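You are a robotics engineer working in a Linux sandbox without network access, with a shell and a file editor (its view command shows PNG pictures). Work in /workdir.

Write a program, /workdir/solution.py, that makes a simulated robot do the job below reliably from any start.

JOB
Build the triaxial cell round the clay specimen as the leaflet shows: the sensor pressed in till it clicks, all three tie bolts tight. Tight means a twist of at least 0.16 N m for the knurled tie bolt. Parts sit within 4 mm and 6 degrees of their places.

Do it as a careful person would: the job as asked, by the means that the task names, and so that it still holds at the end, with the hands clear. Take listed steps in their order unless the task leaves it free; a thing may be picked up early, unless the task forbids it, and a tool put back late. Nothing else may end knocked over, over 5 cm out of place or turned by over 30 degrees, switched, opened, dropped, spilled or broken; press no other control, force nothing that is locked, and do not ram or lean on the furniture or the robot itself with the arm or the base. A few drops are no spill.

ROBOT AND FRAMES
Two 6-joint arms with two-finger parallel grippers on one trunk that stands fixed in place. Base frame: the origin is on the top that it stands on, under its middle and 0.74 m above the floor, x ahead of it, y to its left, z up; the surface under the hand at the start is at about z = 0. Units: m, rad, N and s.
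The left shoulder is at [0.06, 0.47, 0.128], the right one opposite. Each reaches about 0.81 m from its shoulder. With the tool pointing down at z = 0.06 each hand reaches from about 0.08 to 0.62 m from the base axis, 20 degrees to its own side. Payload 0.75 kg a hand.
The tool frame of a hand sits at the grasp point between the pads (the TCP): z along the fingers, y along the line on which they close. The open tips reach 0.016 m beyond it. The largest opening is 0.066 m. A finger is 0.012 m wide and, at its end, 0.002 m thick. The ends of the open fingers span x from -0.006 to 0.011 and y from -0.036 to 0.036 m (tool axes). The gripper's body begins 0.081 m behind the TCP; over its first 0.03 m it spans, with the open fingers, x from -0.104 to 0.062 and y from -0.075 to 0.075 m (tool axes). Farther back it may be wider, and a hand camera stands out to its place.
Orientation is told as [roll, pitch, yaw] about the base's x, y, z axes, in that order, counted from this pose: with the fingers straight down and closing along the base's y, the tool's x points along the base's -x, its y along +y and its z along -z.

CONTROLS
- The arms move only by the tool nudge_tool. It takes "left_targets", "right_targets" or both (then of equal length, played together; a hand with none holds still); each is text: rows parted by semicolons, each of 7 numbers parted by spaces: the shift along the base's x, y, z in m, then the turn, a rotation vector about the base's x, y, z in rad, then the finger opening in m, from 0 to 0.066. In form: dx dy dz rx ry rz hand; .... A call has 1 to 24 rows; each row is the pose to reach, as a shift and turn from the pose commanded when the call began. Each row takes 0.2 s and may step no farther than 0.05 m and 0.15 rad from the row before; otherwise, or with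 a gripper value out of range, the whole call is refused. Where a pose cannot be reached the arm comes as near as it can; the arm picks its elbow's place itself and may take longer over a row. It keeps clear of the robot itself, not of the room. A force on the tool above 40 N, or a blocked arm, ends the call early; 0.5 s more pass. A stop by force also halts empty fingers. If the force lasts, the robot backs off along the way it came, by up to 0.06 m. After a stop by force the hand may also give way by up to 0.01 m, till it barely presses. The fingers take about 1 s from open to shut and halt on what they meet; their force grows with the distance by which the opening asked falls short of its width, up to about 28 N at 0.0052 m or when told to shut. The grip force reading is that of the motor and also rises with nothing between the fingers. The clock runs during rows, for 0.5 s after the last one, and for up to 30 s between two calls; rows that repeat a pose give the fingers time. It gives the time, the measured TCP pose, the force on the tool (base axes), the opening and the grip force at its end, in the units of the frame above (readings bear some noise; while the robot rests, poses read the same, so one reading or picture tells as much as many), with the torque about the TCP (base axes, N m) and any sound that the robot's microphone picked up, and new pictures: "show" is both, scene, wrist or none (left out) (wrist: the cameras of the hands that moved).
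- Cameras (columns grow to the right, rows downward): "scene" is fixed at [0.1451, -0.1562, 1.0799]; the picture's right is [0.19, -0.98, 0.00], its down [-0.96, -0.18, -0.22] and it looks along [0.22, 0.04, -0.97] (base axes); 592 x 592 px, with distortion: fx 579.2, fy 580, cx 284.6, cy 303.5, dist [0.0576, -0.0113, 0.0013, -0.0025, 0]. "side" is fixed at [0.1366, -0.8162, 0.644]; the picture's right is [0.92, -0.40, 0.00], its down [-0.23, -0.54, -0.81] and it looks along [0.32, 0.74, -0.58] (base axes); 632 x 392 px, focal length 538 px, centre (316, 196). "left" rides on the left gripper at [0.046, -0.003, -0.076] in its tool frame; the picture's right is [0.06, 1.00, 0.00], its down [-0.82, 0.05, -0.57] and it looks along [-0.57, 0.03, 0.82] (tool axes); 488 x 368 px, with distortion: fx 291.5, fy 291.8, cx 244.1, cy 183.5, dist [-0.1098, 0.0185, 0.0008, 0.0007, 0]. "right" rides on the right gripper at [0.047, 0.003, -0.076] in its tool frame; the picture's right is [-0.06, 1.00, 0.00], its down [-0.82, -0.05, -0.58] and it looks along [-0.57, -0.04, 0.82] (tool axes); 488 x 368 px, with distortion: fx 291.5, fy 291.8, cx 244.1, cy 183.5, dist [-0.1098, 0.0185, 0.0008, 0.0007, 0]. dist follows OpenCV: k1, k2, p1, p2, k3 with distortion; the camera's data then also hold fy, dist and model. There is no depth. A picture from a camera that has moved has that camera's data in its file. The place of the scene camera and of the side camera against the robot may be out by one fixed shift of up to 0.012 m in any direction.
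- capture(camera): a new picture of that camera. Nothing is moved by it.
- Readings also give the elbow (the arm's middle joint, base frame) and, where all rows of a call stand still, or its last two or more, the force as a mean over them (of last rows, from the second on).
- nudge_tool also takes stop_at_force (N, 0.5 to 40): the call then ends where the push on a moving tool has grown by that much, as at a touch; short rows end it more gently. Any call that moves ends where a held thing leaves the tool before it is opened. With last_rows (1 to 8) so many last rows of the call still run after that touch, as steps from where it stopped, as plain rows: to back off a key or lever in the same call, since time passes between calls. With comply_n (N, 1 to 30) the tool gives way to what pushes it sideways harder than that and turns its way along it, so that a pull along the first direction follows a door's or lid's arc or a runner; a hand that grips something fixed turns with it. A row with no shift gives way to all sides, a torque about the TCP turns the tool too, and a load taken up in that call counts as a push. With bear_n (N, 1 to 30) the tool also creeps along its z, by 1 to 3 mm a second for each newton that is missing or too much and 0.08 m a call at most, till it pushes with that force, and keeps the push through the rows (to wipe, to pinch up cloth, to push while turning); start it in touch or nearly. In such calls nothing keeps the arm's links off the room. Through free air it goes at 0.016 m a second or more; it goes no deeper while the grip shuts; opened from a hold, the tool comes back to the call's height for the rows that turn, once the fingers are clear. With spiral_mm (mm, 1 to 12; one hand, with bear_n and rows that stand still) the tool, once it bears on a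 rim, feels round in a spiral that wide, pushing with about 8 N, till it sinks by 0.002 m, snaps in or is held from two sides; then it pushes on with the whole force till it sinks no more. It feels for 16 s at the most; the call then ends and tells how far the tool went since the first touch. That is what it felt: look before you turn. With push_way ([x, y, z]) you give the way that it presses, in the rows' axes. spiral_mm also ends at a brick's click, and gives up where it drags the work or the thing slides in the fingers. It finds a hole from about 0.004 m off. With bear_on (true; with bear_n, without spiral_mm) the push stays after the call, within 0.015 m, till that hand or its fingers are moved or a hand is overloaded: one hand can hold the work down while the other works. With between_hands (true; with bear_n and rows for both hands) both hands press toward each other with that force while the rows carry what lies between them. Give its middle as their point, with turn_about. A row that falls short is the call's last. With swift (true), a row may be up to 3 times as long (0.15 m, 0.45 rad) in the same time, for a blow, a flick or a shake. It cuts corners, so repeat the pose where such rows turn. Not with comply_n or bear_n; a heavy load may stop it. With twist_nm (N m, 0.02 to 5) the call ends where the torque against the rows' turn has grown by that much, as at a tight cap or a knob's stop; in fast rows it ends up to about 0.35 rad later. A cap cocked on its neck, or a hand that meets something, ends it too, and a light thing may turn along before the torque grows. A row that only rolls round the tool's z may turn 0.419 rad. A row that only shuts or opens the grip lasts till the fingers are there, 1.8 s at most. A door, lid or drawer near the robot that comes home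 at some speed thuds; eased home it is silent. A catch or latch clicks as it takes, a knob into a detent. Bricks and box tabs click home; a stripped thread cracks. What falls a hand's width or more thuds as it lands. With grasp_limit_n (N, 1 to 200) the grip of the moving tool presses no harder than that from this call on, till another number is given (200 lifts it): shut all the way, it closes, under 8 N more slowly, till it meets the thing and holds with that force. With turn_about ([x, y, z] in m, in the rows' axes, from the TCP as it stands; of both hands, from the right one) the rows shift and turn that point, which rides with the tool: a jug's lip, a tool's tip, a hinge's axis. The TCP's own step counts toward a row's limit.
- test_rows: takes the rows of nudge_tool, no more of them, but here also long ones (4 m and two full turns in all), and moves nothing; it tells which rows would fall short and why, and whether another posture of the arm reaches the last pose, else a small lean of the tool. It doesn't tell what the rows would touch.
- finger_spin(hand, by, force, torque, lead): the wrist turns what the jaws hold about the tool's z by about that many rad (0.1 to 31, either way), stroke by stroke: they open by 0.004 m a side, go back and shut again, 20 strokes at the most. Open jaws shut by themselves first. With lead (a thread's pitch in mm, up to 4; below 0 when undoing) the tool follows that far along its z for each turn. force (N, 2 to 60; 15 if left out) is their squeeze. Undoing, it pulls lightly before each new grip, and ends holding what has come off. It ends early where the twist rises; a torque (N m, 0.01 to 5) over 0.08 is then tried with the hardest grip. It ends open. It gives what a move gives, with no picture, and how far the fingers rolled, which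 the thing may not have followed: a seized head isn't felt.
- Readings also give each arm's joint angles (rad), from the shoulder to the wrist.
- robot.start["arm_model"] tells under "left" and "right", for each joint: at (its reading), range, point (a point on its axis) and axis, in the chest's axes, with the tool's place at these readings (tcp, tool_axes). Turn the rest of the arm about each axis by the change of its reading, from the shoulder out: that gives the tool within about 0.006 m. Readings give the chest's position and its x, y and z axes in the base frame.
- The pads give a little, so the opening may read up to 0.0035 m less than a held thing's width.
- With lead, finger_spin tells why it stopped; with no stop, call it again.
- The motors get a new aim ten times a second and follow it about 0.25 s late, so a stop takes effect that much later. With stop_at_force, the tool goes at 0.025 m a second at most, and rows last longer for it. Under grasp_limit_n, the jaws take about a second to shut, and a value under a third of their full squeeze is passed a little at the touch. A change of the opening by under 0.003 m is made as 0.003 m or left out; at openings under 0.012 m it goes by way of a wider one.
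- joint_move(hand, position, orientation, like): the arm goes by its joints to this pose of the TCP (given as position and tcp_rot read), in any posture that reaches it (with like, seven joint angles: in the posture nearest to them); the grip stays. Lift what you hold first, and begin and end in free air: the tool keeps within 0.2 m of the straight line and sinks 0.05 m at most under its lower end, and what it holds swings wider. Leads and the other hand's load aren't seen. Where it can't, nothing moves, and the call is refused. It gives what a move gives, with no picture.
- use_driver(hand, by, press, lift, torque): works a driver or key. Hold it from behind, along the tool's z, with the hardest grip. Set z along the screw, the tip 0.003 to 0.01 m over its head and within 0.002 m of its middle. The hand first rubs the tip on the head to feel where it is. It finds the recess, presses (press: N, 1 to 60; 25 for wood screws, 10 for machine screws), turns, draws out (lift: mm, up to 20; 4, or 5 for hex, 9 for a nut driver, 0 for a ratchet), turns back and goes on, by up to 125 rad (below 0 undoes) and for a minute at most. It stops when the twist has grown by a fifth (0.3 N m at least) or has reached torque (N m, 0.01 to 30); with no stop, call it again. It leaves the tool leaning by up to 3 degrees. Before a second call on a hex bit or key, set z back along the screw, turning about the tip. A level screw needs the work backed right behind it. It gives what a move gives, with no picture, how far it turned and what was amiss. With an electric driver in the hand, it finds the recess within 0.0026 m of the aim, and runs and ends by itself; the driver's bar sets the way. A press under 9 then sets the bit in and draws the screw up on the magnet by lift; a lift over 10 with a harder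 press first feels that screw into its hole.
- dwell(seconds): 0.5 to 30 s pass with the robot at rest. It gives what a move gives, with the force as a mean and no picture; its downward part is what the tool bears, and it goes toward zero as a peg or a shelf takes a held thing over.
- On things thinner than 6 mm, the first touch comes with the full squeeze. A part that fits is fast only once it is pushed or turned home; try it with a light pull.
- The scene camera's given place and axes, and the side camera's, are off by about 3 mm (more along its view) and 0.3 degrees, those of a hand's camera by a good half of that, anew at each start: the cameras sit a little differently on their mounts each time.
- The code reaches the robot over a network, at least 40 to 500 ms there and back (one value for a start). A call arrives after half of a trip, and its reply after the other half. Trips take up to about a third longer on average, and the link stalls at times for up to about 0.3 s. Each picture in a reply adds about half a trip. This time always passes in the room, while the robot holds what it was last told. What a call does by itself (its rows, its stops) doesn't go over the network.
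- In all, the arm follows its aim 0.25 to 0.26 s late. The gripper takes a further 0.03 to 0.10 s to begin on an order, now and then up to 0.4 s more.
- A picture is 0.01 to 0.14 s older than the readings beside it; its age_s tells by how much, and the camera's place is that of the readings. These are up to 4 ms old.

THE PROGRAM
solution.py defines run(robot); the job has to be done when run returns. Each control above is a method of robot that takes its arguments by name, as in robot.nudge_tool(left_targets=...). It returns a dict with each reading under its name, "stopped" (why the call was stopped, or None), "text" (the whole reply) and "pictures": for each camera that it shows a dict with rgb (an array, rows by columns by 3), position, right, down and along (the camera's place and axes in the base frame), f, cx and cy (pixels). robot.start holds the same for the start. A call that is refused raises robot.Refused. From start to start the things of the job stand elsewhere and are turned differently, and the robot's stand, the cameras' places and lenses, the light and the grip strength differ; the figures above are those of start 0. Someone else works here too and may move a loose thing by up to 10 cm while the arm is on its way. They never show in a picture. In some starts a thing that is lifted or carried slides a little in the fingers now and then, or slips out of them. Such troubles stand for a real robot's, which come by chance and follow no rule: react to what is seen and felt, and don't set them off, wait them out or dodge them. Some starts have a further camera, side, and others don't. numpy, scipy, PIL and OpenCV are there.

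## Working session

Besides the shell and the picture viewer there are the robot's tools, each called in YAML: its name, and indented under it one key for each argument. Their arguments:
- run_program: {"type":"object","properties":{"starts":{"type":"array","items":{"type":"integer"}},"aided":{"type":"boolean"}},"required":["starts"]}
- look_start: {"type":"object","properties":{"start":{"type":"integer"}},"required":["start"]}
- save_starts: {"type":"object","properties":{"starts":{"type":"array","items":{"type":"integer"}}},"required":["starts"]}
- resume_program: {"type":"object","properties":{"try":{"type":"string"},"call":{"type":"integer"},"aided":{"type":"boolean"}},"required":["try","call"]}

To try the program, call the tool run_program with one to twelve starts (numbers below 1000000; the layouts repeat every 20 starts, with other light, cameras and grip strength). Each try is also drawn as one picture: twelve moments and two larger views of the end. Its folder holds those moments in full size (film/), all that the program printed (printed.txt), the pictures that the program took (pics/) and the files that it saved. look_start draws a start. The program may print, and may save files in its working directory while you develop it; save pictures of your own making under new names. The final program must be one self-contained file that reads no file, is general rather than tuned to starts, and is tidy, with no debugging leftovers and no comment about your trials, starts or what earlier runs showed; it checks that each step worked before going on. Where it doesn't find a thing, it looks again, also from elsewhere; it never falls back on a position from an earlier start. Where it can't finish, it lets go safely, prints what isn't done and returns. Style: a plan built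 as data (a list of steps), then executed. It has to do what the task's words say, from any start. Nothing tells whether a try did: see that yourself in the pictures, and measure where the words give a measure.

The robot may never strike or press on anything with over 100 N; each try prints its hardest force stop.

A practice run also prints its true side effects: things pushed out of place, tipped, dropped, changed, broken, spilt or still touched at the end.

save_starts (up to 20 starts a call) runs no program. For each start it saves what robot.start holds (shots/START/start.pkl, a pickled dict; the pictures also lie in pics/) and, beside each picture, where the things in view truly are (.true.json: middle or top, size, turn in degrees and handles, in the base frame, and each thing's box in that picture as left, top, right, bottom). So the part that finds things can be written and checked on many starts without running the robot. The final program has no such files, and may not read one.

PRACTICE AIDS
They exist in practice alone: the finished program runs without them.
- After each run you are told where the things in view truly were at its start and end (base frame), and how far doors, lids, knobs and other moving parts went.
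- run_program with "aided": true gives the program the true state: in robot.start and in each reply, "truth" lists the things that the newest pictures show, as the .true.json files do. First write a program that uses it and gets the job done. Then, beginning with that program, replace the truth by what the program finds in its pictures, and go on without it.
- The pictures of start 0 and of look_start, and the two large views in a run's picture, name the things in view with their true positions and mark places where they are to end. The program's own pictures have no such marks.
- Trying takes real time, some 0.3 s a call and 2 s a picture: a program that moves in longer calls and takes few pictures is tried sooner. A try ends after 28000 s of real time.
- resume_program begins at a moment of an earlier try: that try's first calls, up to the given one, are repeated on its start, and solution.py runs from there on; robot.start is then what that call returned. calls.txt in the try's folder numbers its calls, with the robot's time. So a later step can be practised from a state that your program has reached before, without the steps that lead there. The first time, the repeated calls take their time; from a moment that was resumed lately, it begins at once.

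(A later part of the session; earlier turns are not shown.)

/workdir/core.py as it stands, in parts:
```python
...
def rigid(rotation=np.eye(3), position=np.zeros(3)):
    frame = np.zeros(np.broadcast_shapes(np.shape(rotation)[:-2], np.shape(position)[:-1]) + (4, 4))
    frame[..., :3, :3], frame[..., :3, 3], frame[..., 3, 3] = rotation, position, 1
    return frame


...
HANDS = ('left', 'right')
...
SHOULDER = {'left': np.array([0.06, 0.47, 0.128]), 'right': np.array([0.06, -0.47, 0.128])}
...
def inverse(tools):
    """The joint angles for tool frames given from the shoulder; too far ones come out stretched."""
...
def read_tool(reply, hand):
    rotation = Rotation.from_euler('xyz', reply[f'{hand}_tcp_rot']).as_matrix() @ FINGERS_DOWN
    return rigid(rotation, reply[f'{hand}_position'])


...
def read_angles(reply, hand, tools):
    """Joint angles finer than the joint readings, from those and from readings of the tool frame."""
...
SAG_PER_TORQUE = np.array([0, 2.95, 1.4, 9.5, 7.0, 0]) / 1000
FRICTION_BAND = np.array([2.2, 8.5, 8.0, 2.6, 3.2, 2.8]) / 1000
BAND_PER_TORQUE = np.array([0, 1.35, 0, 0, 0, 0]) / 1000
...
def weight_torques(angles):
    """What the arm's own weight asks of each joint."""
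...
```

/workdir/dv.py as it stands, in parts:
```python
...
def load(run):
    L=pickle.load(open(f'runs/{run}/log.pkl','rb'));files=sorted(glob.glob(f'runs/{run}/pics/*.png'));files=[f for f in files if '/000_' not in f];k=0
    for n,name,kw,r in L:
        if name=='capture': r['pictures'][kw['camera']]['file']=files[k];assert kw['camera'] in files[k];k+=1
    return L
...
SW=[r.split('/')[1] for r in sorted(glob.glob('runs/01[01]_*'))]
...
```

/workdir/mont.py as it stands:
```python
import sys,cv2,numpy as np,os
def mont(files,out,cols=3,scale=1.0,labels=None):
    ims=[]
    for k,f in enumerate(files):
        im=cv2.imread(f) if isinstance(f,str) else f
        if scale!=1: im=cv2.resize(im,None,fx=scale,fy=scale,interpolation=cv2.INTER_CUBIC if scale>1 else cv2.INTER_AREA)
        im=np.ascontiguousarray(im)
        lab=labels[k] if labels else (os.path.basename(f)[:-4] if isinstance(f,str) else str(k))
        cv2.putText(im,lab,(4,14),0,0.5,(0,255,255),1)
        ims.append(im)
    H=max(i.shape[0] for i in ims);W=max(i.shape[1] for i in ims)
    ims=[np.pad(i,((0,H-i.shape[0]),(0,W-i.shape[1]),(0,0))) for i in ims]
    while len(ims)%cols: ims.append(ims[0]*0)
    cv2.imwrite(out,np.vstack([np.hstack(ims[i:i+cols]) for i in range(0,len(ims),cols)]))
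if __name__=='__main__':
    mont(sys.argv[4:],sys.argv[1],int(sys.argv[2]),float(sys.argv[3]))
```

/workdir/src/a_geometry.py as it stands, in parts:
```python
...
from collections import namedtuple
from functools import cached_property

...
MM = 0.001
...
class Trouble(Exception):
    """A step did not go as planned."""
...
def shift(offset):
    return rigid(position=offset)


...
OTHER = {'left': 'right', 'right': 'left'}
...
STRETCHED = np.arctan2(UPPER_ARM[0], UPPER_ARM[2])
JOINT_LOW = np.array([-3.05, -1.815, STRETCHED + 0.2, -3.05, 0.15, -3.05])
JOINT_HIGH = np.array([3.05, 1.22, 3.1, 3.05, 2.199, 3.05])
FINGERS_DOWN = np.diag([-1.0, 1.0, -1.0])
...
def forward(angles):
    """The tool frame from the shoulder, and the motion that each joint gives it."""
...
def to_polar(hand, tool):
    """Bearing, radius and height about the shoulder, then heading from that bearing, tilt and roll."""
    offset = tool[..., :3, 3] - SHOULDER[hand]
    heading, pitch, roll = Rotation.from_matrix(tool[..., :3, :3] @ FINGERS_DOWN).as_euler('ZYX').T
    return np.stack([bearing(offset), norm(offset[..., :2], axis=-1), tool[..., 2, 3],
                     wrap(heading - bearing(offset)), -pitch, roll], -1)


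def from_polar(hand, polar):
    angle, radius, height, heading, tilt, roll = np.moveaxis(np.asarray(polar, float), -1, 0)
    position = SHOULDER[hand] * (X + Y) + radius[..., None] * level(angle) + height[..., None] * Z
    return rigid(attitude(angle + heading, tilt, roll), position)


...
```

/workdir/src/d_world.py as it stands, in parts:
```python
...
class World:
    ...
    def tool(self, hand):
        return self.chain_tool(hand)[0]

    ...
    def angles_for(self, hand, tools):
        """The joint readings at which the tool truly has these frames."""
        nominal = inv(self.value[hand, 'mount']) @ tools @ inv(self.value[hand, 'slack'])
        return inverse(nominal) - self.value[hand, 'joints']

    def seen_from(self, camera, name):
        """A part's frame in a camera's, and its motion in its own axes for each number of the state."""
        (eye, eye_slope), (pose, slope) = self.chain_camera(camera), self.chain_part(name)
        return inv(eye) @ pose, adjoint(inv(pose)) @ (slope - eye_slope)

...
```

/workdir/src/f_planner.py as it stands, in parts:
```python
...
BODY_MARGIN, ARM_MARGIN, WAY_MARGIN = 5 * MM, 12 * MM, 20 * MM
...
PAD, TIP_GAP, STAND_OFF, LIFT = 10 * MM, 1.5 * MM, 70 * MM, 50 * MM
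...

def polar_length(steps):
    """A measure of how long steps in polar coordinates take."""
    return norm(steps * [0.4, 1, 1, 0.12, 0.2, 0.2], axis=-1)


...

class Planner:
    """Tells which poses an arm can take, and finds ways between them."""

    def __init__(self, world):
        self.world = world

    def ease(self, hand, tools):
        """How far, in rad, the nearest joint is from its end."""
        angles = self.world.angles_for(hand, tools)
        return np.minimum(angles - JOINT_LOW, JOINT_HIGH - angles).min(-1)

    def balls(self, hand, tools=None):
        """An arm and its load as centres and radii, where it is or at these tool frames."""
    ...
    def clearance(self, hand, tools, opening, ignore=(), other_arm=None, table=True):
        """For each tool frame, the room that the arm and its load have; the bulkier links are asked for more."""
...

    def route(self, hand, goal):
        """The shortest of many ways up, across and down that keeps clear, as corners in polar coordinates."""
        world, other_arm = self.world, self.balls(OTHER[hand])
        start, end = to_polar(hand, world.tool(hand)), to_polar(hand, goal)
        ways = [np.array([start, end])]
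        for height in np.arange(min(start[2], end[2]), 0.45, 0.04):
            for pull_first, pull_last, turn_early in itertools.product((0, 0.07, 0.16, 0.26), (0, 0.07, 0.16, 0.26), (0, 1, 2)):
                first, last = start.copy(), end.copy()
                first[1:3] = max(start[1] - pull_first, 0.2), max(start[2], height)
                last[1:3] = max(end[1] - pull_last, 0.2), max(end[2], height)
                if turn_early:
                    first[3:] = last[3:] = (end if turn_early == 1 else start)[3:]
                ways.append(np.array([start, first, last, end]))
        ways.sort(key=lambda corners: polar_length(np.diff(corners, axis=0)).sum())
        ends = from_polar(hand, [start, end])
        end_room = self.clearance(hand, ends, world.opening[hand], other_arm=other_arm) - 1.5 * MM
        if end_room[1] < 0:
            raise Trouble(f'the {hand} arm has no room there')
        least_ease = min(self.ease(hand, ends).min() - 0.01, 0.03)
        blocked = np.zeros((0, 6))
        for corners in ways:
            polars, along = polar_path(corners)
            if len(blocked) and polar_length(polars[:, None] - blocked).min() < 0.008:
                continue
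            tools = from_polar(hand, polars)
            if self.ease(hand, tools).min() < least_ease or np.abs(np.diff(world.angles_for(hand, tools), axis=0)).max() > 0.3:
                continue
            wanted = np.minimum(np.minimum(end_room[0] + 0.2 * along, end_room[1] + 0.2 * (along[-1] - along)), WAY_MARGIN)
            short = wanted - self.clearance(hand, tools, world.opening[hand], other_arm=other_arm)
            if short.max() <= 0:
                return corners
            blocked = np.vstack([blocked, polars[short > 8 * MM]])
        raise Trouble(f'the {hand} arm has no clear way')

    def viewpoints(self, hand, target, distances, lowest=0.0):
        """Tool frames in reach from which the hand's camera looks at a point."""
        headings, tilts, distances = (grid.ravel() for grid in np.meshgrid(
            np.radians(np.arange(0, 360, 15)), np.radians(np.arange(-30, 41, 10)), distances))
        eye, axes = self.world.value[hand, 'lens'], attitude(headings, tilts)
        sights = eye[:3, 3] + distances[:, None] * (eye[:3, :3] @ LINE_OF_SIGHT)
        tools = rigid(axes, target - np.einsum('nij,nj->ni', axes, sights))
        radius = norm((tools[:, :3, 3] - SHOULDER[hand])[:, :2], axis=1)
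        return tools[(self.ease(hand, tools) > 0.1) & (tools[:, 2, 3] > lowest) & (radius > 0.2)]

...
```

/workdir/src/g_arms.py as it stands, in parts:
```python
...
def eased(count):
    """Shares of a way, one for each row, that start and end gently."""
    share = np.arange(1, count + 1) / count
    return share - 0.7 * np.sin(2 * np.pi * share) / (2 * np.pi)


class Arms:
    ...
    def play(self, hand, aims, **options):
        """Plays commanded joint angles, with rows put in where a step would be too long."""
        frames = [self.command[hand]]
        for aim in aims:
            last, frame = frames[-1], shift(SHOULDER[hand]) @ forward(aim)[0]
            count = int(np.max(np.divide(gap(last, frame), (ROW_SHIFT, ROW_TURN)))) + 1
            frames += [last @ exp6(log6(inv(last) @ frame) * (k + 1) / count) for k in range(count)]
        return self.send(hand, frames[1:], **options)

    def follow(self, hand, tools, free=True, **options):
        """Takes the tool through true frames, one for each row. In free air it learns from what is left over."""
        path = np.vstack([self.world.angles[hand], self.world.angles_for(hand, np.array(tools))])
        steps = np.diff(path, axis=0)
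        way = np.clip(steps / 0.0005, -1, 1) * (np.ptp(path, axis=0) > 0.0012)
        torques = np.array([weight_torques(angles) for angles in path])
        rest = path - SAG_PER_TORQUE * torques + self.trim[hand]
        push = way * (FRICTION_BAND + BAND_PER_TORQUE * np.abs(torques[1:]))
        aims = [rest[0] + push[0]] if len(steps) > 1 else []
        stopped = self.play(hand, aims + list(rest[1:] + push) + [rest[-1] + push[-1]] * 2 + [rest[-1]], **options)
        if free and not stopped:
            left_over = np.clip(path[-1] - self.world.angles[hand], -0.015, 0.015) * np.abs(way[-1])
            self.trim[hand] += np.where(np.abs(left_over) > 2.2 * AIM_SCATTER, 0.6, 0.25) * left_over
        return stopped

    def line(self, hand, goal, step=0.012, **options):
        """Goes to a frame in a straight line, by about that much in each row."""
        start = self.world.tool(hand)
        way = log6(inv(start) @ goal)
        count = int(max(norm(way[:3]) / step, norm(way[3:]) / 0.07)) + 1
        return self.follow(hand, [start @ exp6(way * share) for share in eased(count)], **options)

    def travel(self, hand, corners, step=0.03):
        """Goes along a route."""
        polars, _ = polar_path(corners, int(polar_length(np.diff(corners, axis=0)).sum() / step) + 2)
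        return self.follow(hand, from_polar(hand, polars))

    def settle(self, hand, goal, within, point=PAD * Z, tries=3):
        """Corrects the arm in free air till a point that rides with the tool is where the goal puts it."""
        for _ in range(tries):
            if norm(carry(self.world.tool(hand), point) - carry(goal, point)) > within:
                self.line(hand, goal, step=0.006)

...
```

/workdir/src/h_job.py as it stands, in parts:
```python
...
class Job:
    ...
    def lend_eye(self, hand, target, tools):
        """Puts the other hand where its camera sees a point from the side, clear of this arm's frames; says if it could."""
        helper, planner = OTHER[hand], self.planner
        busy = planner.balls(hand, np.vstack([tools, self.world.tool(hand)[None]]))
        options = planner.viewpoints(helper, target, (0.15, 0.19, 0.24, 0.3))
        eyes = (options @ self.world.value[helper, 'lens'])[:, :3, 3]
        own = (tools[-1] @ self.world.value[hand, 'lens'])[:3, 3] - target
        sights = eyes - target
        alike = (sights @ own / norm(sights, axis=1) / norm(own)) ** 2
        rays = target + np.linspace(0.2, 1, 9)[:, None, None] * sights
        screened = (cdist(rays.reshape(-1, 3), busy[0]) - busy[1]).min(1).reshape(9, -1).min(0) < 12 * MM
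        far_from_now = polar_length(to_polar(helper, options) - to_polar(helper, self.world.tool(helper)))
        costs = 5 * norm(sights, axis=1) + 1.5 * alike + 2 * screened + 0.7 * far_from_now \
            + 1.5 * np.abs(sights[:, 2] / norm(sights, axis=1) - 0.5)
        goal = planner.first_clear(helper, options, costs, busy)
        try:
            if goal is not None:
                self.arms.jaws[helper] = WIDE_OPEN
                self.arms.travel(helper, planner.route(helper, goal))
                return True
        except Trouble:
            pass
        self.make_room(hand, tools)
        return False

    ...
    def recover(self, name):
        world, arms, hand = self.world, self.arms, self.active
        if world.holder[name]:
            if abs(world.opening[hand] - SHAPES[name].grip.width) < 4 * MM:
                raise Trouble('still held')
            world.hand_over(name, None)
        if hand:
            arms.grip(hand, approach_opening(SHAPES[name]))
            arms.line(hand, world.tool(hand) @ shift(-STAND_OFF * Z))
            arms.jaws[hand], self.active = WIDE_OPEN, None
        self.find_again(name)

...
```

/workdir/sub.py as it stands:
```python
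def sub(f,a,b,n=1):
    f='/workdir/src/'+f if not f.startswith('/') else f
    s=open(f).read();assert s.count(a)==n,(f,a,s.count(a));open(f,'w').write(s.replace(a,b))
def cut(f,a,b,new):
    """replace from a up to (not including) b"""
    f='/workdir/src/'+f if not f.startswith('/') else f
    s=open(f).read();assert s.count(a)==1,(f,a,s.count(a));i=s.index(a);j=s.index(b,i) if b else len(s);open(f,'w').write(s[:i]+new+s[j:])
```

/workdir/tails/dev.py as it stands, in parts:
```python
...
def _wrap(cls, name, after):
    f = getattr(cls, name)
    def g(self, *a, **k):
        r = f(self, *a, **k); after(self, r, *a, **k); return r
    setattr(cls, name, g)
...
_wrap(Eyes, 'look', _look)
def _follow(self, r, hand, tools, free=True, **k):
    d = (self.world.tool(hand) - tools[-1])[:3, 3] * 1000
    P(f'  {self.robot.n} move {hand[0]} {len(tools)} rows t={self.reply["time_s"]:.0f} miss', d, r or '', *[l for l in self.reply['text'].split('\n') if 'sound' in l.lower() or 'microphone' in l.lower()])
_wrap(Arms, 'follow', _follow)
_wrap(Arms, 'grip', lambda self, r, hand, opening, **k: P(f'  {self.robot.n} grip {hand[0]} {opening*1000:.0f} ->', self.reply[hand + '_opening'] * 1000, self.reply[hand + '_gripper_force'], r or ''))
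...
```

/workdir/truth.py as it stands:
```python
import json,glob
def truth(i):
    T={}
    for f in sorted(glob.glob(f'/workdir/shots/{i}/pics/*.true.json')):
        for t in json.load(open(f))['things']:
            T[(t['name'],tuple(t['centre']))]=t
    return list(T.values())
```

```bash
cd /workdir && python3 - <<'E'
import pickle
L=pickle.load(open('runs/013_start18/log.pkl','rb'))
for n,name,kw,r in L:
    if n==56: print(r['text'])
print({k:(v if k!='joints' else [j['range'] for j in v]) for k,v in pickle.load(open('shots/18/start.pkl','rb'))['arm_model']['right'].items()})
E
```

```text
time_s: 158.4
left_position: [0.3632, 0.3565, 0.2731]
left_tcp_rot: [-0.033, 0.14, -0.326]
left_ft_force: [1.8, -0.4, 1.6]
left_wrist_torque: [-0.02, 0.06, -0.02]
left_opening: 0.066
left_gripper_force: 0.1
left_joint angles: [0.337, -0.016, 0.0, 1.447, 0.037, 1.85, 0.019]
left_elbow: [0.1121, 0.452, 0.4288]
right_position: [0.5229, -0.4854, 0.0888]
right_tcp_rot: [0.021, 0.63, 0.186]
right_ft_force: [-27.2, -1.8, -2.4]
right_wrist_torque: [0.04, -0.29, 0.0]
right_opening: 0.045
right_gripper_force: 0.1
right_joint angles: [0.003, 0.953, 0.0, 0.627, -0.106, 2.183, -0.209]
right_elbow: [0.339, -0.4691, 0.2529]
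right hand out of reach, approached as far as the arm can: row 6 (row 6: joint 5 at its end (1 is at the shoulder); short by 0.013 m and 0.0 rad)
right joints allow a turn about the tool's z of: [3.142, -2.793]
chest position: [-0.0001, -0.0002, 0.1279]
chest axes: [[1.0, 0.0, 0.0], [0.0, 1.0, 0.0], [0.0, 0.0, 1.0]]
{'at': [1.05331, 0.32411, 0.0, 0.94981, 0.0014, 1.88059, 1.05069], 'range': [[-3.05433, 3.05433], [-1.81514, 1.22173], [0.0, 0.0], [0.03491, 3.10669], [-3.05433, 3.05433], [-1.8326, 2.19911], [-3.05433, 3.05433]], 'point': [[0.06, -0.47, -0.048], [0.06, -0.47, 0.0], [0.06, -0.47, 0.0], [0.1352, -0.3379, 0.2654], [0.2298, -0.1717, 0.3239], [0.2771, -0.0886, 0.3532], [0.2763, -0.0897, 0.2484]], 'axis': [[0.0, 0.0, 1.0], [-0.8691, 0.4947, 0.0], [0.0, 0.0, 0.0], [-0.8691, 0.4947, 0.0], [0.4731, 0.8311, 0.2924], [-0.8693, 0.4943, 0.0014], [-0.0077, -0.0107, -0.9999]], 'slides': [False, False, False, False, False, False, False], 'tcp': [0.2757, -0.0907, 0.1534], 'tool_axes': [[-1.0, -0.0022, 0.0069], [-0.0023, 0.9999, -0.0106], [-0.0069, -0.0107, -0.9999]]}
```

```bash
cd /workdir && python3 - <<'E'
from sub import *
sub('a_geometry.py',"JOINT_HIGH = np.array([3.05, 1.22, 3.1, 3.05, 2.199, 3.05])","JOINT_HIGH = np.array([3.02, 1.19, 3.07, 3.02, 2.17, 3.02])")
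sub('a_geometry.py',"JOINT_LOW = np.array([-3.05, -1.815, STRETCHED + 0.2, -3.05, 0.15, -3.05])","JOINT_LOW = np.array([-3.02, -1.78, STRETCHED + 0.2, -3.02, 0.15, -3.02])")
sub('a_geometry.py',"from functools import cached_property","from functools import cache, cached_property")
cut('f_planner.py',"def polar_length(","class Planner",'''def joint_length(steps):
    """About how far, in metres, the hand goes in these steps of the joints."""
    return norm(steps * [0.45, 0.45, 0.35, 0.17, 0.2, 0.13], axis=-1)


''')
cut('f_planner.py',"    def route(","    def viewpoints",'''    def route(self, hand, goal):
        """The shortest of many ways up, across and down that keeps clear, as the joint angles at its corners."""
        world, other_arm = self.world, self.balls(OTHER[hand])
        ends = np.array([world.tool(hand), goal])

        def room(tools):
            return self.clearance(hand, tools, world.opening[hand], other_arm=other_arm)

        end_room, stops = room(ends) - 1.5 * MM, []
        if end_room[1] < 0:
            raise Trouble(f'the {hand} arm has no room there')
        for end, (angle, radius, height, heading, tilt, roll) in zip(ends, to_polar(hand, ends)):
            tools = from_polar(hand, [(angle, max(radius - pull, 0.2), height + rise, heading, tilt * share, roll * share)
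                                      for rise in (0.03, 0.07, 0.12, 0.18, 0.25, 0.32) for pull in (-0.06, 0, 0.07, 0.16, 0.26)
                                      for share in (1, 0.4)])
            tools = tools[self.ease(hand, tools) > 0.05]
            stops.append(world.angles_for(hand, np.vstack([end[None], tools[room(tools) > WAY_MARGIN]])))
        first, last = stops

        @cache
        def is_clear(start, end):
            angles = np.linspace(start, end, int(joint_length(np.subtract(end, start)) / 0.015) + 2)
            near_ends = end_room[:, None] + 0.2 * joint_length(angles - np.array([[first[0]], [last[0]]]))
            return (room(world.tools_at(hand, angles)) >= np.minimum(near_ends.min(0), WAY_MARGIN)).all()

        lengths = joint_length(first - first[0])[:, None] + joint_length(first[:, None] - last) + joint_length(last - last[0])
        for index in np.argsort(lengths, axis=None):
            corners = [tuple(angles) for angles in (first[0], first[index // len(last)], last[index % len(last)], last[0])]
            if is_clear(*corners[:2]) and is_clear(*corners[2:]) and is_clear(*corners[1:3]):
                return np.array(corners)
            if is_clear.cache_info().currsize > 500:
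                break
        raise Trouble(f'the {hand} arm has no clear way')

''')
sub('d_world.py','''    def seen_from(''','''    def tools_at(self, hand, readings):
        nominal = np.array([forward(angles + self.value[hand, 'joints'])[0] for angles in readings])
        return self.value[hand, 'mount'] @ nominal @ self.value[hand, 'slack']

    def seen_from(''')
cut('g_arms.py',"    def travel(","    def settle",'''    def travel(self, hand, corners, step=0.035):
        """Goes along a route."""
        marks = np.r_[0, np.cumsum(joint_length(np.diff(corners, axis=0)) + 1e-9)]
        along = marks[-1] * eased(int(marks[-1] / step) + 2)
        return self.drive(hand, np.transpose([np.interp(along, marks, joint) for joint in corners.T]))

''')
cut('g_arms.py',"    def follow(","        steps = np.diff",'''    def follow(self, hand, tools, **options):
        """Takes the tool through true frames, one for each row."""
        return self.drive(hand, self.world.angles_for(hand, np.array(tools)), **options)

    def drive(self, hand, readings, free=True, **options):
        """Takes the joints through readings, one for each row. In free air it learns from what is left over."""
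        path = np.vstack([self.world.angles[hand], readings])
''')
sub('g_arms.py',"        for aim in aims:\n","        for aim in np.clip(aims, JOINT_LOW - 0.12, JOINT_HIGH + 0.015):\n")
sub('h_job.py',"far_from_now = polar_length(to_polar(helper, options) - to_polar(helper, self.world.tool(helper)))","far_from_now = joint_length(self.world.angles_for(helper, options) - self.world.angles[helper])")
sub('h_job.py',"""            arms.line(hand, world.tool(hand) @ shift(-STAND_OFF * Z))
            arms.jaws""","""            arms.line(hand, world.tool(hand) @ shift(-0.03 * Z))
            arms.jaws""")
sub('/workdir/tails/dev.py',"""def _follow(self, r, hand, tools, free=True, **k):
""","""def _follow(self, r, hand, tools, free=True, **k):
    tools = self.world.tools_at(hand, tools)
""")
sub('/workdir/tails/dev.py',"_wrap(Arms, 'follow', _follow)","_wrap(Arms, 'drive', _follow)")
E
./mk "dict(last=7,state='012_start18/state_48.pkl')"
```

```text
(no output)
```

resume_program:
  try: "runs/012_start18"
  call: 48

```text
start 18: the program ran to its end; ended at 491 s after 206 calls; force stops 1, the hardest at 40 N; side effects: tx cap is still touched; picture: runs/014_start18/film.png
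truly, at the start (base frame, m): triaxial cell base middle [0.203, -0.048, 0.021], turned 176.0 degrees; porous stone middle [0.449, -0.1, 0.004], turned 11.0 degrees; clay specimen middle [0.389, -0.117, 0.035], turned 97.0 degrees; porous stone middle [0.223, 0.188, 0.004], turned 107.0 degrees; loading cap middle [0.431, 0.35, 0.008], turned -102.0 degrees; clear tube middle [0.301, 0.165, 0.066], turned 19.0 degrees; head plate middle [0.092, 0.287, 0.018], turned -157.0 degrees; loading ram middle [0.249, -0.316, 0.038], turned -90.0 degrees; pressure sensor middle [0.459, -0.499, 0.012], turned 102.0 degrees; knurled tie bolt middle [0.485, -0.262, 0.095], turned -104.0 degrees; knurled tie bolt middle [0.466, -0.34, 0.095], turned -104.0 degrees; knurled tie bolt middle [0.447, -0.418, 0.095], turned -104.0 degrees; bolt rack middle [0.426, -0.33, 0.024], turned -104.0 degrees; leaflet middle [0.66, -0.128, 0.133], turned -95.0 degrees
truly, at the end (base frame, m): triaxial cell base middle [0.203, -0.048, 0.021], turned 176.0 degrees; porous stone middle [0.201, -0.074, 0.124], turned 27.0 degrees; clay specimen middle [0.201, -0.074, 0.085], turned 117.0 degrees; porous stone middle [0.201, -0.074, 0.046], turned -76.0 degrees; loading cap middle [0.202, -0.074, 0.137], turned -144.0 degrees; clear tube middle [0.301, 0.165, 0.066], turned 19.0 degrees; head plate middle [0.092, 0.287, 0.018], turned -157.0 degrees; loading ram middle [0.249, -0.316, 0.038], turned -90.0 degrees; pressure sensor middle [0.209, 0.035, 0.056], turned -171.0 degrees; knurled tie bolt middle [0.485, -0.262, 0.095], turned -104.0 degrees; knurled tie bolt middle [0.466, -0.34, 0.095], turned -104.0 degrees; knurled tie bolt middle [0.447, -0.418, 0.095], turned -104.0 degrees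; bolt rack middle [0.426, -0.33, 0.024], turned -104.0 degrees
left_position: [0.3195, 0.059, 0.1574]
left_tcp_rot: [0.075, -0.527, -2.957]
left_ft_force: [0.5, -0.3, 0.4]
left_mean force: [0.55, -0.31, -0.24]
left_wrist_torque: [-0.04, 0.01, 0.02]
left_opening: 0.066
left_gripper_force: 0.1
left_joint angles: [0.817, 0.6, 0.0, 1.011, 0.489, 1.744, -2.087]
left_elbow: [0.2101, 0.311, 0.3419]
right_position: [0.2174, 0.0306, 0.0729]
right_tcp_rot: [0.033, -0.997, 1.765]
right_ft_force: [-6.2, -16.6, 21.7]
right_mean force: [-5.6, -14.09, 19.17]
right_wrist_torque: [-0.32, 0.17, 0.03]
right_opening: 0.0213
right_gripper_force: 32.8
right_joint angles: [1.044, 0.387, 0.0, 1.922, 1.583, 0.616, -2.042]
right_elbow: [0.1451, -0.324, 0.3829]
right joints allow a turn about the tool's z of: [5.061, -0.873]
chest position: [-0.0001, -0.0002, 0.1279]
chest axes: [[1.0, 0.0, 0.0001], [0.0, 1.0, 0.0], [-0.0001, 0.0, 1.0]]
time_s: 214.4
left_position: [0.3195, 0.059, 0.1575]
left_tcp_rot: [0.075, -0.527, -2.957]
left_ft_force: [0.0, 0.0, -0.2]
left_mean force: [0.55, -0.3, -0.26]
left_wrist_torque: [-0.03, 0.02, 0.0]
left_opening: 0.066
left_gripper_force: 0.0
left_joint angles: [0.817, 0.6, 0.0, 1.011, 0.489, 1.744, -2.087]
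left_elbow: [0.2101, 0.311, 0.3419]
right_position: [0.216, 0.0358, 0.0632]
right_tcp_rot: [0.019, -1.027, 1.778]
right_ft_force: [-10.1, -18.8, 29.8]
right_mean force: [-8.77, -18.61, 26.8]
right_wrist_torque: [-0.33, 0.19, -0.18]
right_opening: 0.0216
right_gripper_force: 32.5
right_joint angles: [1.049, 0.424, 0.0, 1.925, 1.689, 0.628, -2.157]
right_elbow: [0.1482, -0.3159, 0.3769]
right joints allow a turn about the tool's z of: [5.236, -0.873]
chest position: [-0.0001, -0.0002, 0.1279]
chest axes: [[1.0, 0.0, 0.0002], [0.0, 1.0, 0.0], [-0.0002, 0.0, 1.0]]
step 1 stone 1 call 92
step 2 clay call 124
step 3 stone 2 call 160
step 4 cap call 196
cap: the cap is not where it was
cap: the cap does not go down on its seat
~~~~~~^^^^^^^^^^^^^^^^^^^^^^^^^^^^^^^^^^
  File "solution.py", line 1422, in stand
    raise Trouble(f'the {name} does not go down on its seat')
<run_path>.Trouble: the cap does not go down on its seat

During handling of the above exception, another exception occurred:

Traceback (most recent call last):
  File "solution.py", line 1582, in run
    job.carry_out(st)
    ~~~~~~~~~~~~~^^^^
  File "solution.py", line 1474, in carry_out
    self.recover(step.part)
    ~~~~~~~~~~~~^^^^^^^^^^^
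  File "solution.py", line 1481, in recover
    raise Trouble('still held')
<run_path>.Trouble: still held
```

```bash
cd /workdir; cat runs/014*/dev.txt | cut -c1-110 | grep -v look | head -170; grep BAD runs/014*/dev.txt | sed 's/ok:.*BAD//' | tr '\n' ';'
```

```text
STEP 0 sensor call 49 cpu 0
TAKE sensor right cost 2.5 [ 16.6 -37.5]
  51 move r 28 rows t=153 miss [0.9 0.9 3.9] 
  53 move r 4 rows t=156 miss [-0.5  0.4  0.2] 
  55 move r 4 rows t=159 miss [ 0.7  0.3 -0.6] 
  57 grip r 0 -> 21.6 32.9 
  58 move r 5 rows t=164 miss [ 0.3  0.1 -1.8] 
     in hand vs plan [ 0.6  0.5 -1.5 13.5  1.8  2.6]
  61 move l 15 rows t=172 miss [0.3 0.5 1.4] 
  63 move r 36 rows t=186 miss [ 0.9 -1.7 -2. ] 
  66 move r 2 rows t=189 miss [ 0.6 -1.1 -1.8] 
  67 move r 1 rows t=191 miss [1.2 0.8 0.7] 
  68 move r 1 rows t=193 miss [ 0.7 -1.1 -2.2] 
  69 move r 1 rows t=194 miss [0.6 0.5 0.2] 
  72 move r 2 rows t=198 miss [ 0.8 -1.  -2.5] 
  73 move r 1 rows t=199 miss [-0.1  0.6 -1.1] 
     offset sensor [ 0.2 -0.2 -1.9] lean 0.1
  76 move r 4 rows t=203 miss [-1.1  0.5  4.1] 
  88 grip r 37 -> 36.0 16.9 stopped in row 1 (right hand): the force on the tool passed its limit at 40 N (the
  89 move r 8 rows t=220 miss [ 2.8  4.7 14.2] 
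     offset sensor [  2.4   0.3 -31.1] lean 7.9
STEP 1 stone 1 call 92 cpu 7
TAKE stone 1 left cost 1.6 [-91.7 -22.5]
  93 move l 17 rows t=228 miss [-1.5  1.5 -0.3] 
  95 move l 6 rows t=232 miss [-0.2  1.3 -0.9] 
  97 move l 1 rows t=234 miss [1.1 0.5 0.2] 
  98 move l 2 rows t=236 miss [-0.2 -1.   0.3] 
  100 grip l 0 -> 33.300000000000004 33.2 
  101 move l 5 rows t=240 miss [-0.3 -0.5 -1.9] 
     in hand vs plan [ 0.5 -0.3 -0.1 -3.7  1.   1.3]
  103 move r 9 rows t=245 miss [0.3 3.2 8.2] 
  105 move l 21 rows t=254 miss [-0.5  0.3 -1.1] 
  108 move l 2 rows t=258 miss [-0.4 -1.  -1.5] 
  109 move l 1 rows t=259 miss [ 0.1 -1.5 -0.8] 
  110 move l 1 rows t=261 miss [-0.5 -0.3 -3. ] 
  111 move l 1 rows t=263 miss [-0.5 -0.8  1.9] 
  114 move l 2 rows t=266 miss [-0.1 -0.3  1. ] 
     offset stone 1 [ 0.2 -0.4  0.8] lean 0.1
  117 move l 2 rows t=269 miss [-0.9  0.1  1.4] 
     offset stone 1 [-0.5  0.1  0. ] lean 0.1
  120 grip l 49 -> 49.2 0.0 
  121 move l 8 rows t=275 miss [-0.2  0.4  2.8] 
     offset stone 1 [-0.2  0.  -0. ] lean 0.6
STEP 2 clay call 124 cpu 10
TAKE clay right cost 0.0 [3.2 0. ]
  126 move l 33 rows t=288 miss [ 1.3 -0.1  4.1] 
  127 move r 13 rows t=293 miss [0.7 2.3 5.7] 
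  129 move r 5 rows t=296 miss [-1.   0.1  1.7] 
  131 move r 1 rows t=299 miss [-0.7  0.1  1.6] 
  132 move r 1 rows t=300 miss [0.2 0.1 1.6] 
  133 move r 1 rows t=302 miss [-0.7 -0.   0.3] 
  134 move r 4 rows t=304 miss [-2.3 -1.9  0.1] 
  136 move r 1 rows t=307 miss [-0.2  0.1  0.8] 
  137 grip r 0 -> 34.8 3.8 
  138 move r 5 rows t=312 miss [ 0.9  1.9 -2.7] 
     in hand vs plan [-0.6  0.2 -1.5 -8.  12.4 -0.8]
  141 move l 33 rows t=322 miss [ 0.3 -2.7  2.6] 
  142 move r 8 rows t=326 miss [ 0.5 -0.2 -1.2] 
  145 move r 2 rows t=329 miss [0.5 0.3 0.2] 
  148 move r 2 rows t=332 miss [ 0.9  1.2 -1.2] 
  149 move r 1 rows t=334 miss [ 0.4  0.3 -2.1] 
  150 move r 1 rows t=335 miss [0.7 1.  0.7] 
     offset clay [ 0.3 -0.1  0. ] lean 0.3
  153 move r 1 rows t=338 miss [0.  0.  1.8] 
     offset clay [0.4 0.1 0.1] lean 0.4
  156 grip r 49 -> 48.599999999999994 0.1 
  157 move r 7 rows t=344 miss [1.3 2.6 1.4] 
     offset clay [0.4 0.1 0.1] lean 0.3
STEP 3 stone 2 call 160 cpu 13
TAKE stone 2 right cost 1.0 [-3.4 -0. ]
  161 move r 11 rows t=351 miss [-2.3 -0.7  1.7] 
  163 move r 6 rows t=354 miss [-2.2 -1.8  1.4] 
  165 move r 1 rows t=356 miss [-0.3  0.5 -1.5] 
  166 move r 1 rows t=358 miss [ 0.4 -0.  -0.4] 
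  167 move r 2 rows t=360 miss [-1.6 -0.7 -2.3] 
  169 move r 1 rows t=362 miss [-1.2 -1.1 -1.9] 
  170 move r 1 rows t=364 miss [0.3 0.7 1.6] 
  171 move r 1 rows t=366 miss [-0.3  0.2 -0.9] 
  172 grip r 0 -> 33.300000000000004 32.2 
  173 move r 5 rows t=370 miss [ 2.   2.  -0.3] 
     in hand vs plan [ -0.5  -0.    0.6 -25.7  11.7  -1.3]
  175 move l 4 rows t=374 miss [-0.1 -0.8  0.3] 
  176 move r 13 rows t=378 miss [2.7 4.3 0. ] 
  179 move r 3 rows t=381 miss [2.7 4.3 3.5] 
  180 move r 2 rows t=383 miss [0.1 1.  2.1] 
  181 move r 1 rows t=385 miss [-0.1  0.8  2.2] 
  182 move r 1 rows t=386 miss [-0.3  0.3  1.3] 
  185 move r 2 rows t=390 miss [-0.4 -0.4  2.5] 
  186 move r 1 rows t=391 miss [-0.6 -0.4  0.4] 
     offset stone 2 [-0.6 -0.1  0.5] lean 0.1
  189 move r 1 rows t=394 miss [0.4 0.4 2.6] 
     offset stone 2 [0.6 0.5 1.1] lean 0.4
  192 grip r 49 -> 49.2 0.1 
  193 move r 8 rows t=400 miss [1.3 4.6 0.4] 
     offset stone 2 [0.4 0.5 0.5] lean 0.9
STEP 4 cap call 196 cpu 16
TAKE cap left cost 1.2 [26.1 15. ]
  198 move l 23 rows t=411 miss [ 0.9 -0.1  0.6] 
  200 move l 6 rows t=415 miss [ 0.2  0.  -0.9] 
  202 grip l 57 -> 57.0 0.0 
  203 move l 3 rows t=418 miss [ 2.6 -0.1  0.7] 
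  205 move l 10 rows t=423 miss [-2.4  0.4  2.8] 
TAKE cap left cost 1.2 [-35.2  15. ]
  207 move l 11 rows t=428 miss [ 0.   1.2 -1.1] 
  209 move l 6 rows t=431 miss [-0.2 -0.4  0.1] 
  211 move l 3 rows t=434 miss [0.2 1.6 1.9] 
  213 move l 1 rows t=436 miss [0.8 1.1 1.8] 
  214 move l 1 rows t=438 miss [ 1.5 -1.7  1.8] 
  215 move l 1 rows t=439 miss [ 1.4 -1.5  1.6] 
  216 grip l 0 -> 33.300000000000004 33.5 
  217 move l 5 rows t=444 miss [ 0.4 -0.9 -2.4] 
     in hand vs plan [-0.9  2.3 -1.7 28.8 19.5  5.4]
  219 move r 11 rows t=448 miss [ 1.4 -0.2 -0.3] 
  221 move l 21 rows t=455 miss [-1.2 -2.7 -1.5] 
  224 move l 2 rows t=458 miss [-0.9 -0.2 -2.5] 
  225 move l 1 rows t=460 miss [ 0.6 -0.9  2. ] 
  226 move l 1 rows t=461 miss [-0.4  0.4 -2.8] 
  227 move l 1 rows t=463 miss [-1.5  0.1  0.7] 
  230 move l 2 rows t=466 miss [-0.6  0.6  0.1] 
     offset cap [-0.7  1.3  0.4] lean 0.3
  233 move l 1 rows t=469 miss [-0.4 -1.   0.9] 
  234 move l 1 rows t=471 miss [-1.4  1.1 -2.7] 
     offset cap [-1.3  0.9 -2.9] lean 0.5
  237 move l 1 rows t=473 miss [-1.3 -0.7  0.5] 
  238 move l 1 rows t=475 miss [-1.2 -0.8  2.4] 
     offset cap [-1.3 -0.3  3.1] lean 0.2
  241 move l 1 rows t=478 miss [-1.2 -0.6 -1.5] 
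  242 move l 1 rows t=480 miss [-0.3 -0.7 -2.3] 
  243 move l 1 rows t=481 miss [-0.6  0.8  2.5] 
     offset cap [-0.1  0.9  1.6] lean 0.3
  246 move l 1 rows t=484 miss [-0.9  0.7  3. ] 
     offset cap [-1.   1.   1.6] lean 0.2
  249 move l 1 rows t=487 miss [-0.8  0.5  3.3] 
     offset cap [-0.9  0.7  2.1] lean 0.2
  252 move l 1 rows t=489 miss [0.4 0.4 2.9] 
     offset cap [0.5 0.3 1.6] lean 0.3
Traceback (most recent call last):
  File "solution.py", line 1471, in carry_out
    return self.attempt(step)
           ~~~~~~~~~~~~^^^^^^
  File "solution.py", line 1502, in attempt
    getattr(self, step.work)(name, choice.hand, seat, cameras)
    ~~~~~~~~~~~~~~~~~~~~~~~~^^^^^^^^^^^^^^^^^^^^^^^^^^^^^^^^^^
  File "solution.py", line 1422, in stand
    raise Trouble(f'the {name} does not go down on its seat')
<run_path>.Trouble: the cap does not go down on its seat

During handling of the above exception, another exception occurred:

Traceback (most recent call last):
  File "solution.py", line 1582, in run
    job.carry_out(st)
    ~~~~~~~~~~~~~^^^^
  File "solution.py", line 1474, in carry_out
    self.recover(step.part)
    ~~~~~~~~~~~~^^^^^^^^^^^
  File "solution.py", line 1481, in recover
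    raise Trouble('still held')
<run_path>.Trouble: still held

  65 look left  head stone 1;  71 look left  head sensor stone 1;  75 look left  head sensor stone 1;  78 look left  head stone 1;  81 look left  head stone 1;  84 look left  head sensor stone 1;  86 look right  base sensor;  87 look left  head stone 1;  90 look right  base sensor;  91 look left  head sensor stone 1;  99 look left  tube;  102 look left  tube;  107 look right  sensor;  113 look right  sensor;  116 look right  sensor;  119 look right  sensor;  123 look right  sensor;  143 look right  sensor;  144 look left  sensor;  146 look right  sensor;  147 look left  sensor stone 1;  151 look right  sensor;  152 look left  sensor;  154 look right  sensor;  155 look left  sensor;  158 look right  sensor;  159 look left  sensor;  184 look left  stone 2;  188 look left  stone 2;  194 look right  sensor;  201 look left  cap;  223 look right  sensor;  228 look left  stone 2;  229 look right  sensor stone 2;  232 look right  sensor;  236 look right  sensor;  240 look right  sensor;  245 look right  sensor;  248 look right  sensor;  251 look right  sensor;  254 look right  sensor;
```

```bash
cd /workdir && cat >> dv.py <<'E'
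def moves(run,state=None):
    """per nudge: hand, q before, commanded angles of each row, q after, kwargs, reply"""
    L=pickle.load(open(f'runs/{run}/log.pkl','rb'));last=L[0][3];cmd={h:read_tool(last,h) for h in HANDS};out=[]
    if state: cmd=pickle.load(open('runs/'+state,'rb'))[2]['command']
    ang=lambda r,h:read_angles(r,h,[read_tool(r,h)])
    for n,name,kw,r in L[1:]:
        if 'left_position' not in r: continue
        if name=='joint_move': cmd[kw['hand']]=read_tool(last,kw['hand'])
        if name=='nudge_tool':
            h='left' if 'left_targets' in kw else 'right';R=np.array([x.split() for x in kw[h+'_targets'].split(';')],float)
            F=rigid(Rotation.from_rotvec(R[:,3:6]).as_matrix()@cmd[h][:3,:3],cmd[h][:3,3]+R[:,:3]);cmd[h]=F[-1]
            if r['stopped'] or 'out of reach' in r['text']: cmd[h]=read_tool(r,h)
            out.append((n,h,ang(last,h),inverse(shift(-SHOULDER[h])@F),ang(r,h),kw,r))
        last=r
    return out
E
python3 - <<'E'
from dv import *
M=moves('014_start18','012_start18/state_48.pkl')
for n,h,q0,A,q,kw,r in M:
    if (n in range(224,244) or n in range(66,74) or n in range(165,172)) and len(A)>2 and np.abs(A[-1]-A[-2]).max()>1e-4:
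        sag=SAG_PER_TORQUE*weight_torques(q);f=lambda v:' '.join('%5.1f'%x for x in v[[1,2,4]]*1000)
        print(n,h[0],len(A),'| push-q0',f(A[-2]+sag-q0),'| rest-q0',f(A[-1]+sag-q0),'| moved',f(q-q0),'| push-q',f(A[-2]+sag-q))
E
```

```text
66 r 6 | push-q0  50.2  16.7  -2.2 | rest-q0  31.9   8.7  -2.2 | moved  32.1   9.2  -1.7 | push-q  18.1   7.5  -0.5
67 r 4 | push-q0  -0.4  -9.1   2.4 | rest-q0  -0.4  -1.1  -0.8 | moved  -0.1  -5.1   1.1 | push-q  -0.4  -4.0   1.3
68 r 4 | push-q0  -0.4  12.7  -1.7 | rest-q0  -0.4   4.7  -1.7 | moved  -0.0   7.5  -4.5 | push-q  -0.4   5.2   2.7
69 r 4 | push-q0  -0.3 -11.9   5.9 | rest-q0  -0.3  -3.9   2.7 | moved   0.2  -6.8   5.5 | push-q  -0.5  -5.0   0.4
72 r 6 | push-q0  40.3  12.6 -12.6 | rest-q0  21.9   4.6  -9.4 | moved  24.9   4.1  -6.7 | push-q  15.5   8.5  -5.8
73 r 4 | push-q0 -22.6   1.3  -2.7 | rest-q0  -4.2   1.3  -2.7 | moved  -0.3  -1.3  -0.9 | push-q -22.3   2.6  -1.8
165 r 4 | push-q0  57.4 -13.1   0.3 | rest-q0  35.7  -5.1  -2.9 | moved  16.9 -20.4   5.4 | push-q  40.5   7.3  -5.1
166 r 4 | push-q0  -3.4  14.7  -4.4 | rest-q0  18.3  14.7  -7.6 | moved  -2.9   1.4  -2.1 | push-q  -0.5  13.3  -2.3
167 r 6 | push-q0  63.5  45.3 -52.5 | rest-q0  41.7  37.3 -49.3 | moved  20.1  31.5 -45.7 | push-q  43.3  13.8  -6.7
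169 r 4 | push-q0  22.2  -8.7   0.7 | rest-q0  22.2  -0.7  -2.5 | moved  -0.9  -0.0  -1.0 | push-q  23.1  -8.7   1.7
170 r 4 | push-q0  45.0 -14.9   3.4 | rest-q0  23.3  -6.9   0.2 | moved   0.1 -12.4   6.2 | push-q  44.9  -2.5  -2.8
171 r 4 | push-q0  45.4  13.7  -5.9 | rest-q0  23.7   5.7  -5.9 | moved   3.3   2.4  -1.5 | push-q  42.1  11.3  -4.4
224 l 6 | push-q0 -34.0  81.5 -65.1 | rest-q0 -13.0  73.5 -61.9 | moved -10.5  74.4 -61.6 | push-q -23.5   7.1  -3.6
225 l 4 | push-q0 -24.7 -11.8   5.9 | rest-q0  -3.8  -3.8   2.7 | moved  -1.1 -13.2   7.6 | push-q -23.6   1.4  -1.7
226 l 4 | push-q0  -3.2  22.2  -8.9 | rest-q0  -3.2  14.2  -5.7 | moved   0.2  13.9  -5.3 | push-q  -3.4   8.3  -3.6
227 l 4 | push-q0 -24.7 -11.0   3.4 | rest-q0  -3.7  -3.0   0.2 | moved  -2.1  -7.2   6.8 | push-q -22.5  -3.7  -3.4
230 l 6 | push-q0  27.5  39.2 -43.0 | rest-q0   6.4  31.2 -39.8 | moved   7.1  29.4 -33.7 | push-q  20.4   9.8  -9.3
233 l 4 | push-q0  21.6  -6.2 -12.2 | rest-q0   0.6   1.8  -9.0 | moved   4.0  -7.0  -3.0 | push-q  17.6   0.8  -9.2
234 l 4 | push-q0 -25.7  21.0  -9.8 | rest-q0  -4.7  13.0  -6.6 | moved  -3.0  15.3  -3.9 | push-q -22.7   5.6  -5.9
237 l 4 | push-q0 -25.8 -10.3  -5.4 | rest-q0  -4.8  -2.3  -5.4 | moved  -4.5  -1.8  -5.1 | push-q -21.4  -8.6  -0.3
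238 l 4 | push-q0  -0.5  -8.6   2.8 | rest-q0  -0.5  -0.6  -0.4 | moved  -0.1  -6.9   7.1 | push-q  -0.4  -1.7  -4.3
241 l 4 | push-q0  23.1  15.5 -11.3 | rest-q0   2.1   7.5  -8.1 | moved   8.5  -0.2  -0.1 | push-q  14.6  15.8 -11.1
242 l 4 | push-q0 -31.1  17.2 -12.0 | rest-q0 -10.0   9.2  -8.8 | moved  -2.7   6.8  -8.6 | push-q -28.4  10.4  -3.4
243 l 4 | push-q0 -28.9  25.9 -18.5 | rest-q0  -7.9  17.9 -15.3 | moved -12.5  23.3 -17.5 | push-q -16.4   2.6  -1.0
```

```bash
cd /workdir && cat > t2.py <<'E'
from dv import *
np.set_printoptions(precision=1,linewidth=200)
D=[]
for run,st in [(r,None) for r in SW]+[('014_start18','012_start18/state_48.pkl')]:
    for n,h,q0,A,q,kw,r in moves(run,st):
        if len(A)>2 and np.abs(A[-1]-A[-2]).max()>1e-4 and np.abs(A[-3]-A[-2]).max()<1e-5 and not r['stopped'] and not 76<=n<=89:
            D.append((run[-2:]+run[:3]+h[0],np.sign(A[-2]-A[-1])*(np.abs(A[-2]-A[-1])>1.5e-3),weight_torques(q),A[-2]-q,q-q0,q))
G=np.array([d[0] for d in D]);W,T,E,MV,Q=(np.array([d[k] for d in D]) for k in range(1,6));E*=1000
for j in range(6):
    k=(W[:,j]!=0)&(np.abs(MV[:,j])>.003)&(np.sign(MV[:,j])==W[:,j])
    A=np.c_[W[k,j],W[k,j]*np.abs(T[k,j]),T[k,j],np.ones(k.sum())]
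    x=np.linalg.lstsq(A,E[k,j],rcond=None)[0];R=E[k,j]-A@x
    gs=sorted(set(G));B=np.array([np.linalg.lstsq(np.c_[W[k,j],np.ones(k.sum())][G[k]==g],R[G[k]==g],rcond=None)[0] for g in gs])
    R2=R-np.array([B[gs.index(g)]@[w,1] for g,w in zip(G[k],W[k,j])]);small=np.abs(MV[k,j])<.03
    print(j+1,k.sum(),'band,band/T,sag,const',np.round(x,2)*10,'rms',R.std().round(1),'per-arm band/trim sd',B.std(0),'rest',R2[~small].std().round(1),'small',R2[small].std().round(1),'small bias',(R2*W[k,j])[small].mean().round(1), 'T range',T[k,j].min().round(1),T[k,j].max().round(1))
k=(G=='18014r')
for w,t,e,m,q in zip(W[k],T[k],E[k],MV[k],Q[k]):
    if w[1] and abs(m[1])>.015: print('(%+d T%.1f q%.2f e%.0f)'%(w[1],t[1],q[1],e[1]),end=' ')
E
python3 t2.py
```

```text
1 220 band,band/T,sag,const [24.4  0.   0.  -2.8] rms 2.6 per-arm band/trim sd [0.8 1.3] rest 1.9 small 2.5 small bias 1.0 T range 0.0 0.0
2 248 band,band/T,sag,const [ 51.7  19.  -19.3 -56.1] rms 4.9 per-arm band/trim sd [1.5 2. ] rest 3.7 small 3.9 small bias -0.6 T range 2.6 10.0
3 237 band,band/T,sag,const [ 76.   -1.6 -16.5  36. ] rms 10.1 per-arm band/trim sd [2.4 4.3] rest 7.2 small 6.9 small bias 0.3 T range 3.0 4.5
4 111 band,band/T,sag,const [ 24.5  85.  -13.   27.5] rms 5.2 per-arm band/trim sd [1.4 2.1] rest 3.6 small 3.4 small bias -0.5 T range -0.6 0.5
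5 246 band,band/T,sag,const [  53.5 -132.1  -16.3  -26. ] rms 7.1 per-arm band/trim sd [1.2 2.6] rest 5.5 small 5.5 small bias 0.5 T range -0.4 0.5
6 248 band,band/T,sag,const [  30.1 -147.6 3037.    -7.2] rms 4.2 per-arm band/trim sd [1.3 1.6] rest 3.1 small 3.7 small bias -1.1 T range -0.0 0.0
(+1 T9.9 q0.89 e-7) (-1 T9.6 q0.82 e-47) (-1 T9.2 q0.78 e-49) (-1 T9.1 q0.72 e-51) (+1 T7.2 q0.28 e-2) (+1 T7.3 q0.31 e-3) (+1 T7.4 q0.34 e-6) (-1 T6.3 q0.20 e-29) (+1 T8.4 q0.44 e6) (+1 T8.4 q0.46 e10) (+1 T8.5 q0.50 e15) (-1 T8.5 q0.46 e-35) (-1 T7.0 q0.21 e-23) (-1 T6.9 q0.19 e-33) (+1 T9.6 q0.68 e10) (+1 T9.7 q0.71 e20) (+1 T9.8 q0.73 e12) (+1 T9.8 q0.75 e15) (-1 T9.8 q0.71 e-38) (+1 T7.0 q0.21 e-3) (-1 T6.8 q0.16 e-39) (-1 T5.4 q-0.01 e-44) 
```

```bash
cd /workdir && cat >> t2.py <<'E'
print()
R=E-1000*(W*(FRICTION_BAND+BAND_PER_TORQUE*np.abs(T))-SAG_PER_TORQUE*T);ok=(W!=0)&(np.abs(MV)>.003)&(np.sign(MV)==W);R[~ok]=np.nan
for sel,lab in ((np.array(['014' in g for g in G]),'job'),(np.array(['014' not in g for g in G]),'sweep')):
  for lag in (1,2,3,5,8):
    d=np.vstack([R[G==g][lag:]-R[G==g][:-lag] for g in set(G[sel])]);print(lab,lag,np.nanmean(d**2,0))
for g in ('18014r','18014l'):
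    print(g);print(' '.join('%s%.0f'%('+-'[int(w<0)]+':',r) for w,r in zip(W[G==g,2],R[G==g,2]) if r==r))
E
python3 t2.py 2>&1 | tail -14
```

```text
job 1 [20.7 33.2 71.1 61.3 47.2 37.6]
job 2 [ 14.8  55.8 122.9  80.6  91.5  52. ]
job 3 [ 33.9  53.9 146.   34.6 112.6  50. ]
job 5 [ 36.2  53.6 162.9  51.4  77.4  64.8]
job 8 [ 17.4  94.7 228.4  38.3 181.7  82.2]
sweep 1 [ 8.2 18.7 56.8  2.3 20.3 14. ]
sweep 2 [ 8.4 18.1 51.4  9.8 22.  14.7]
sweep 3 [ 6.8 17.5 44.9 15.7 18.1 15. ]
sweep 5 [ 7.3 20.5 26.6  9.  26.2 12.4]
sweep 8 [11.1 12.5 24.2  nan 15.2 12.8]
18014r
-:10 +:-1 +:4 -:4 +:-2 +:-1 -:4 +:-3 -:3 +:0 -:27 -:30 +:19 -:21 +:13 -:14 -:22 +:16 +:22 +:23 +:18 -:25 +:24 -:36 -:20 +:4 -:15 +:6 -:5 -:20 +:34 +:34 +:26 +:28 +:22 +:26 -:46 +:50
18014l
-:1 +:-3 +:-2 +:6 -:1 -:-23 +:-20 -:-16 -:-17 +:-18 +:-19 -:-27 +:-4 +:-7 -:-10 +:-7 -:0 -:1 +:2 +:1 +:1 -:1 +:-1 -:9 +:0 -:4 +:2 -:9 +:-2 -:6 +:2 +:-5 -:3
```

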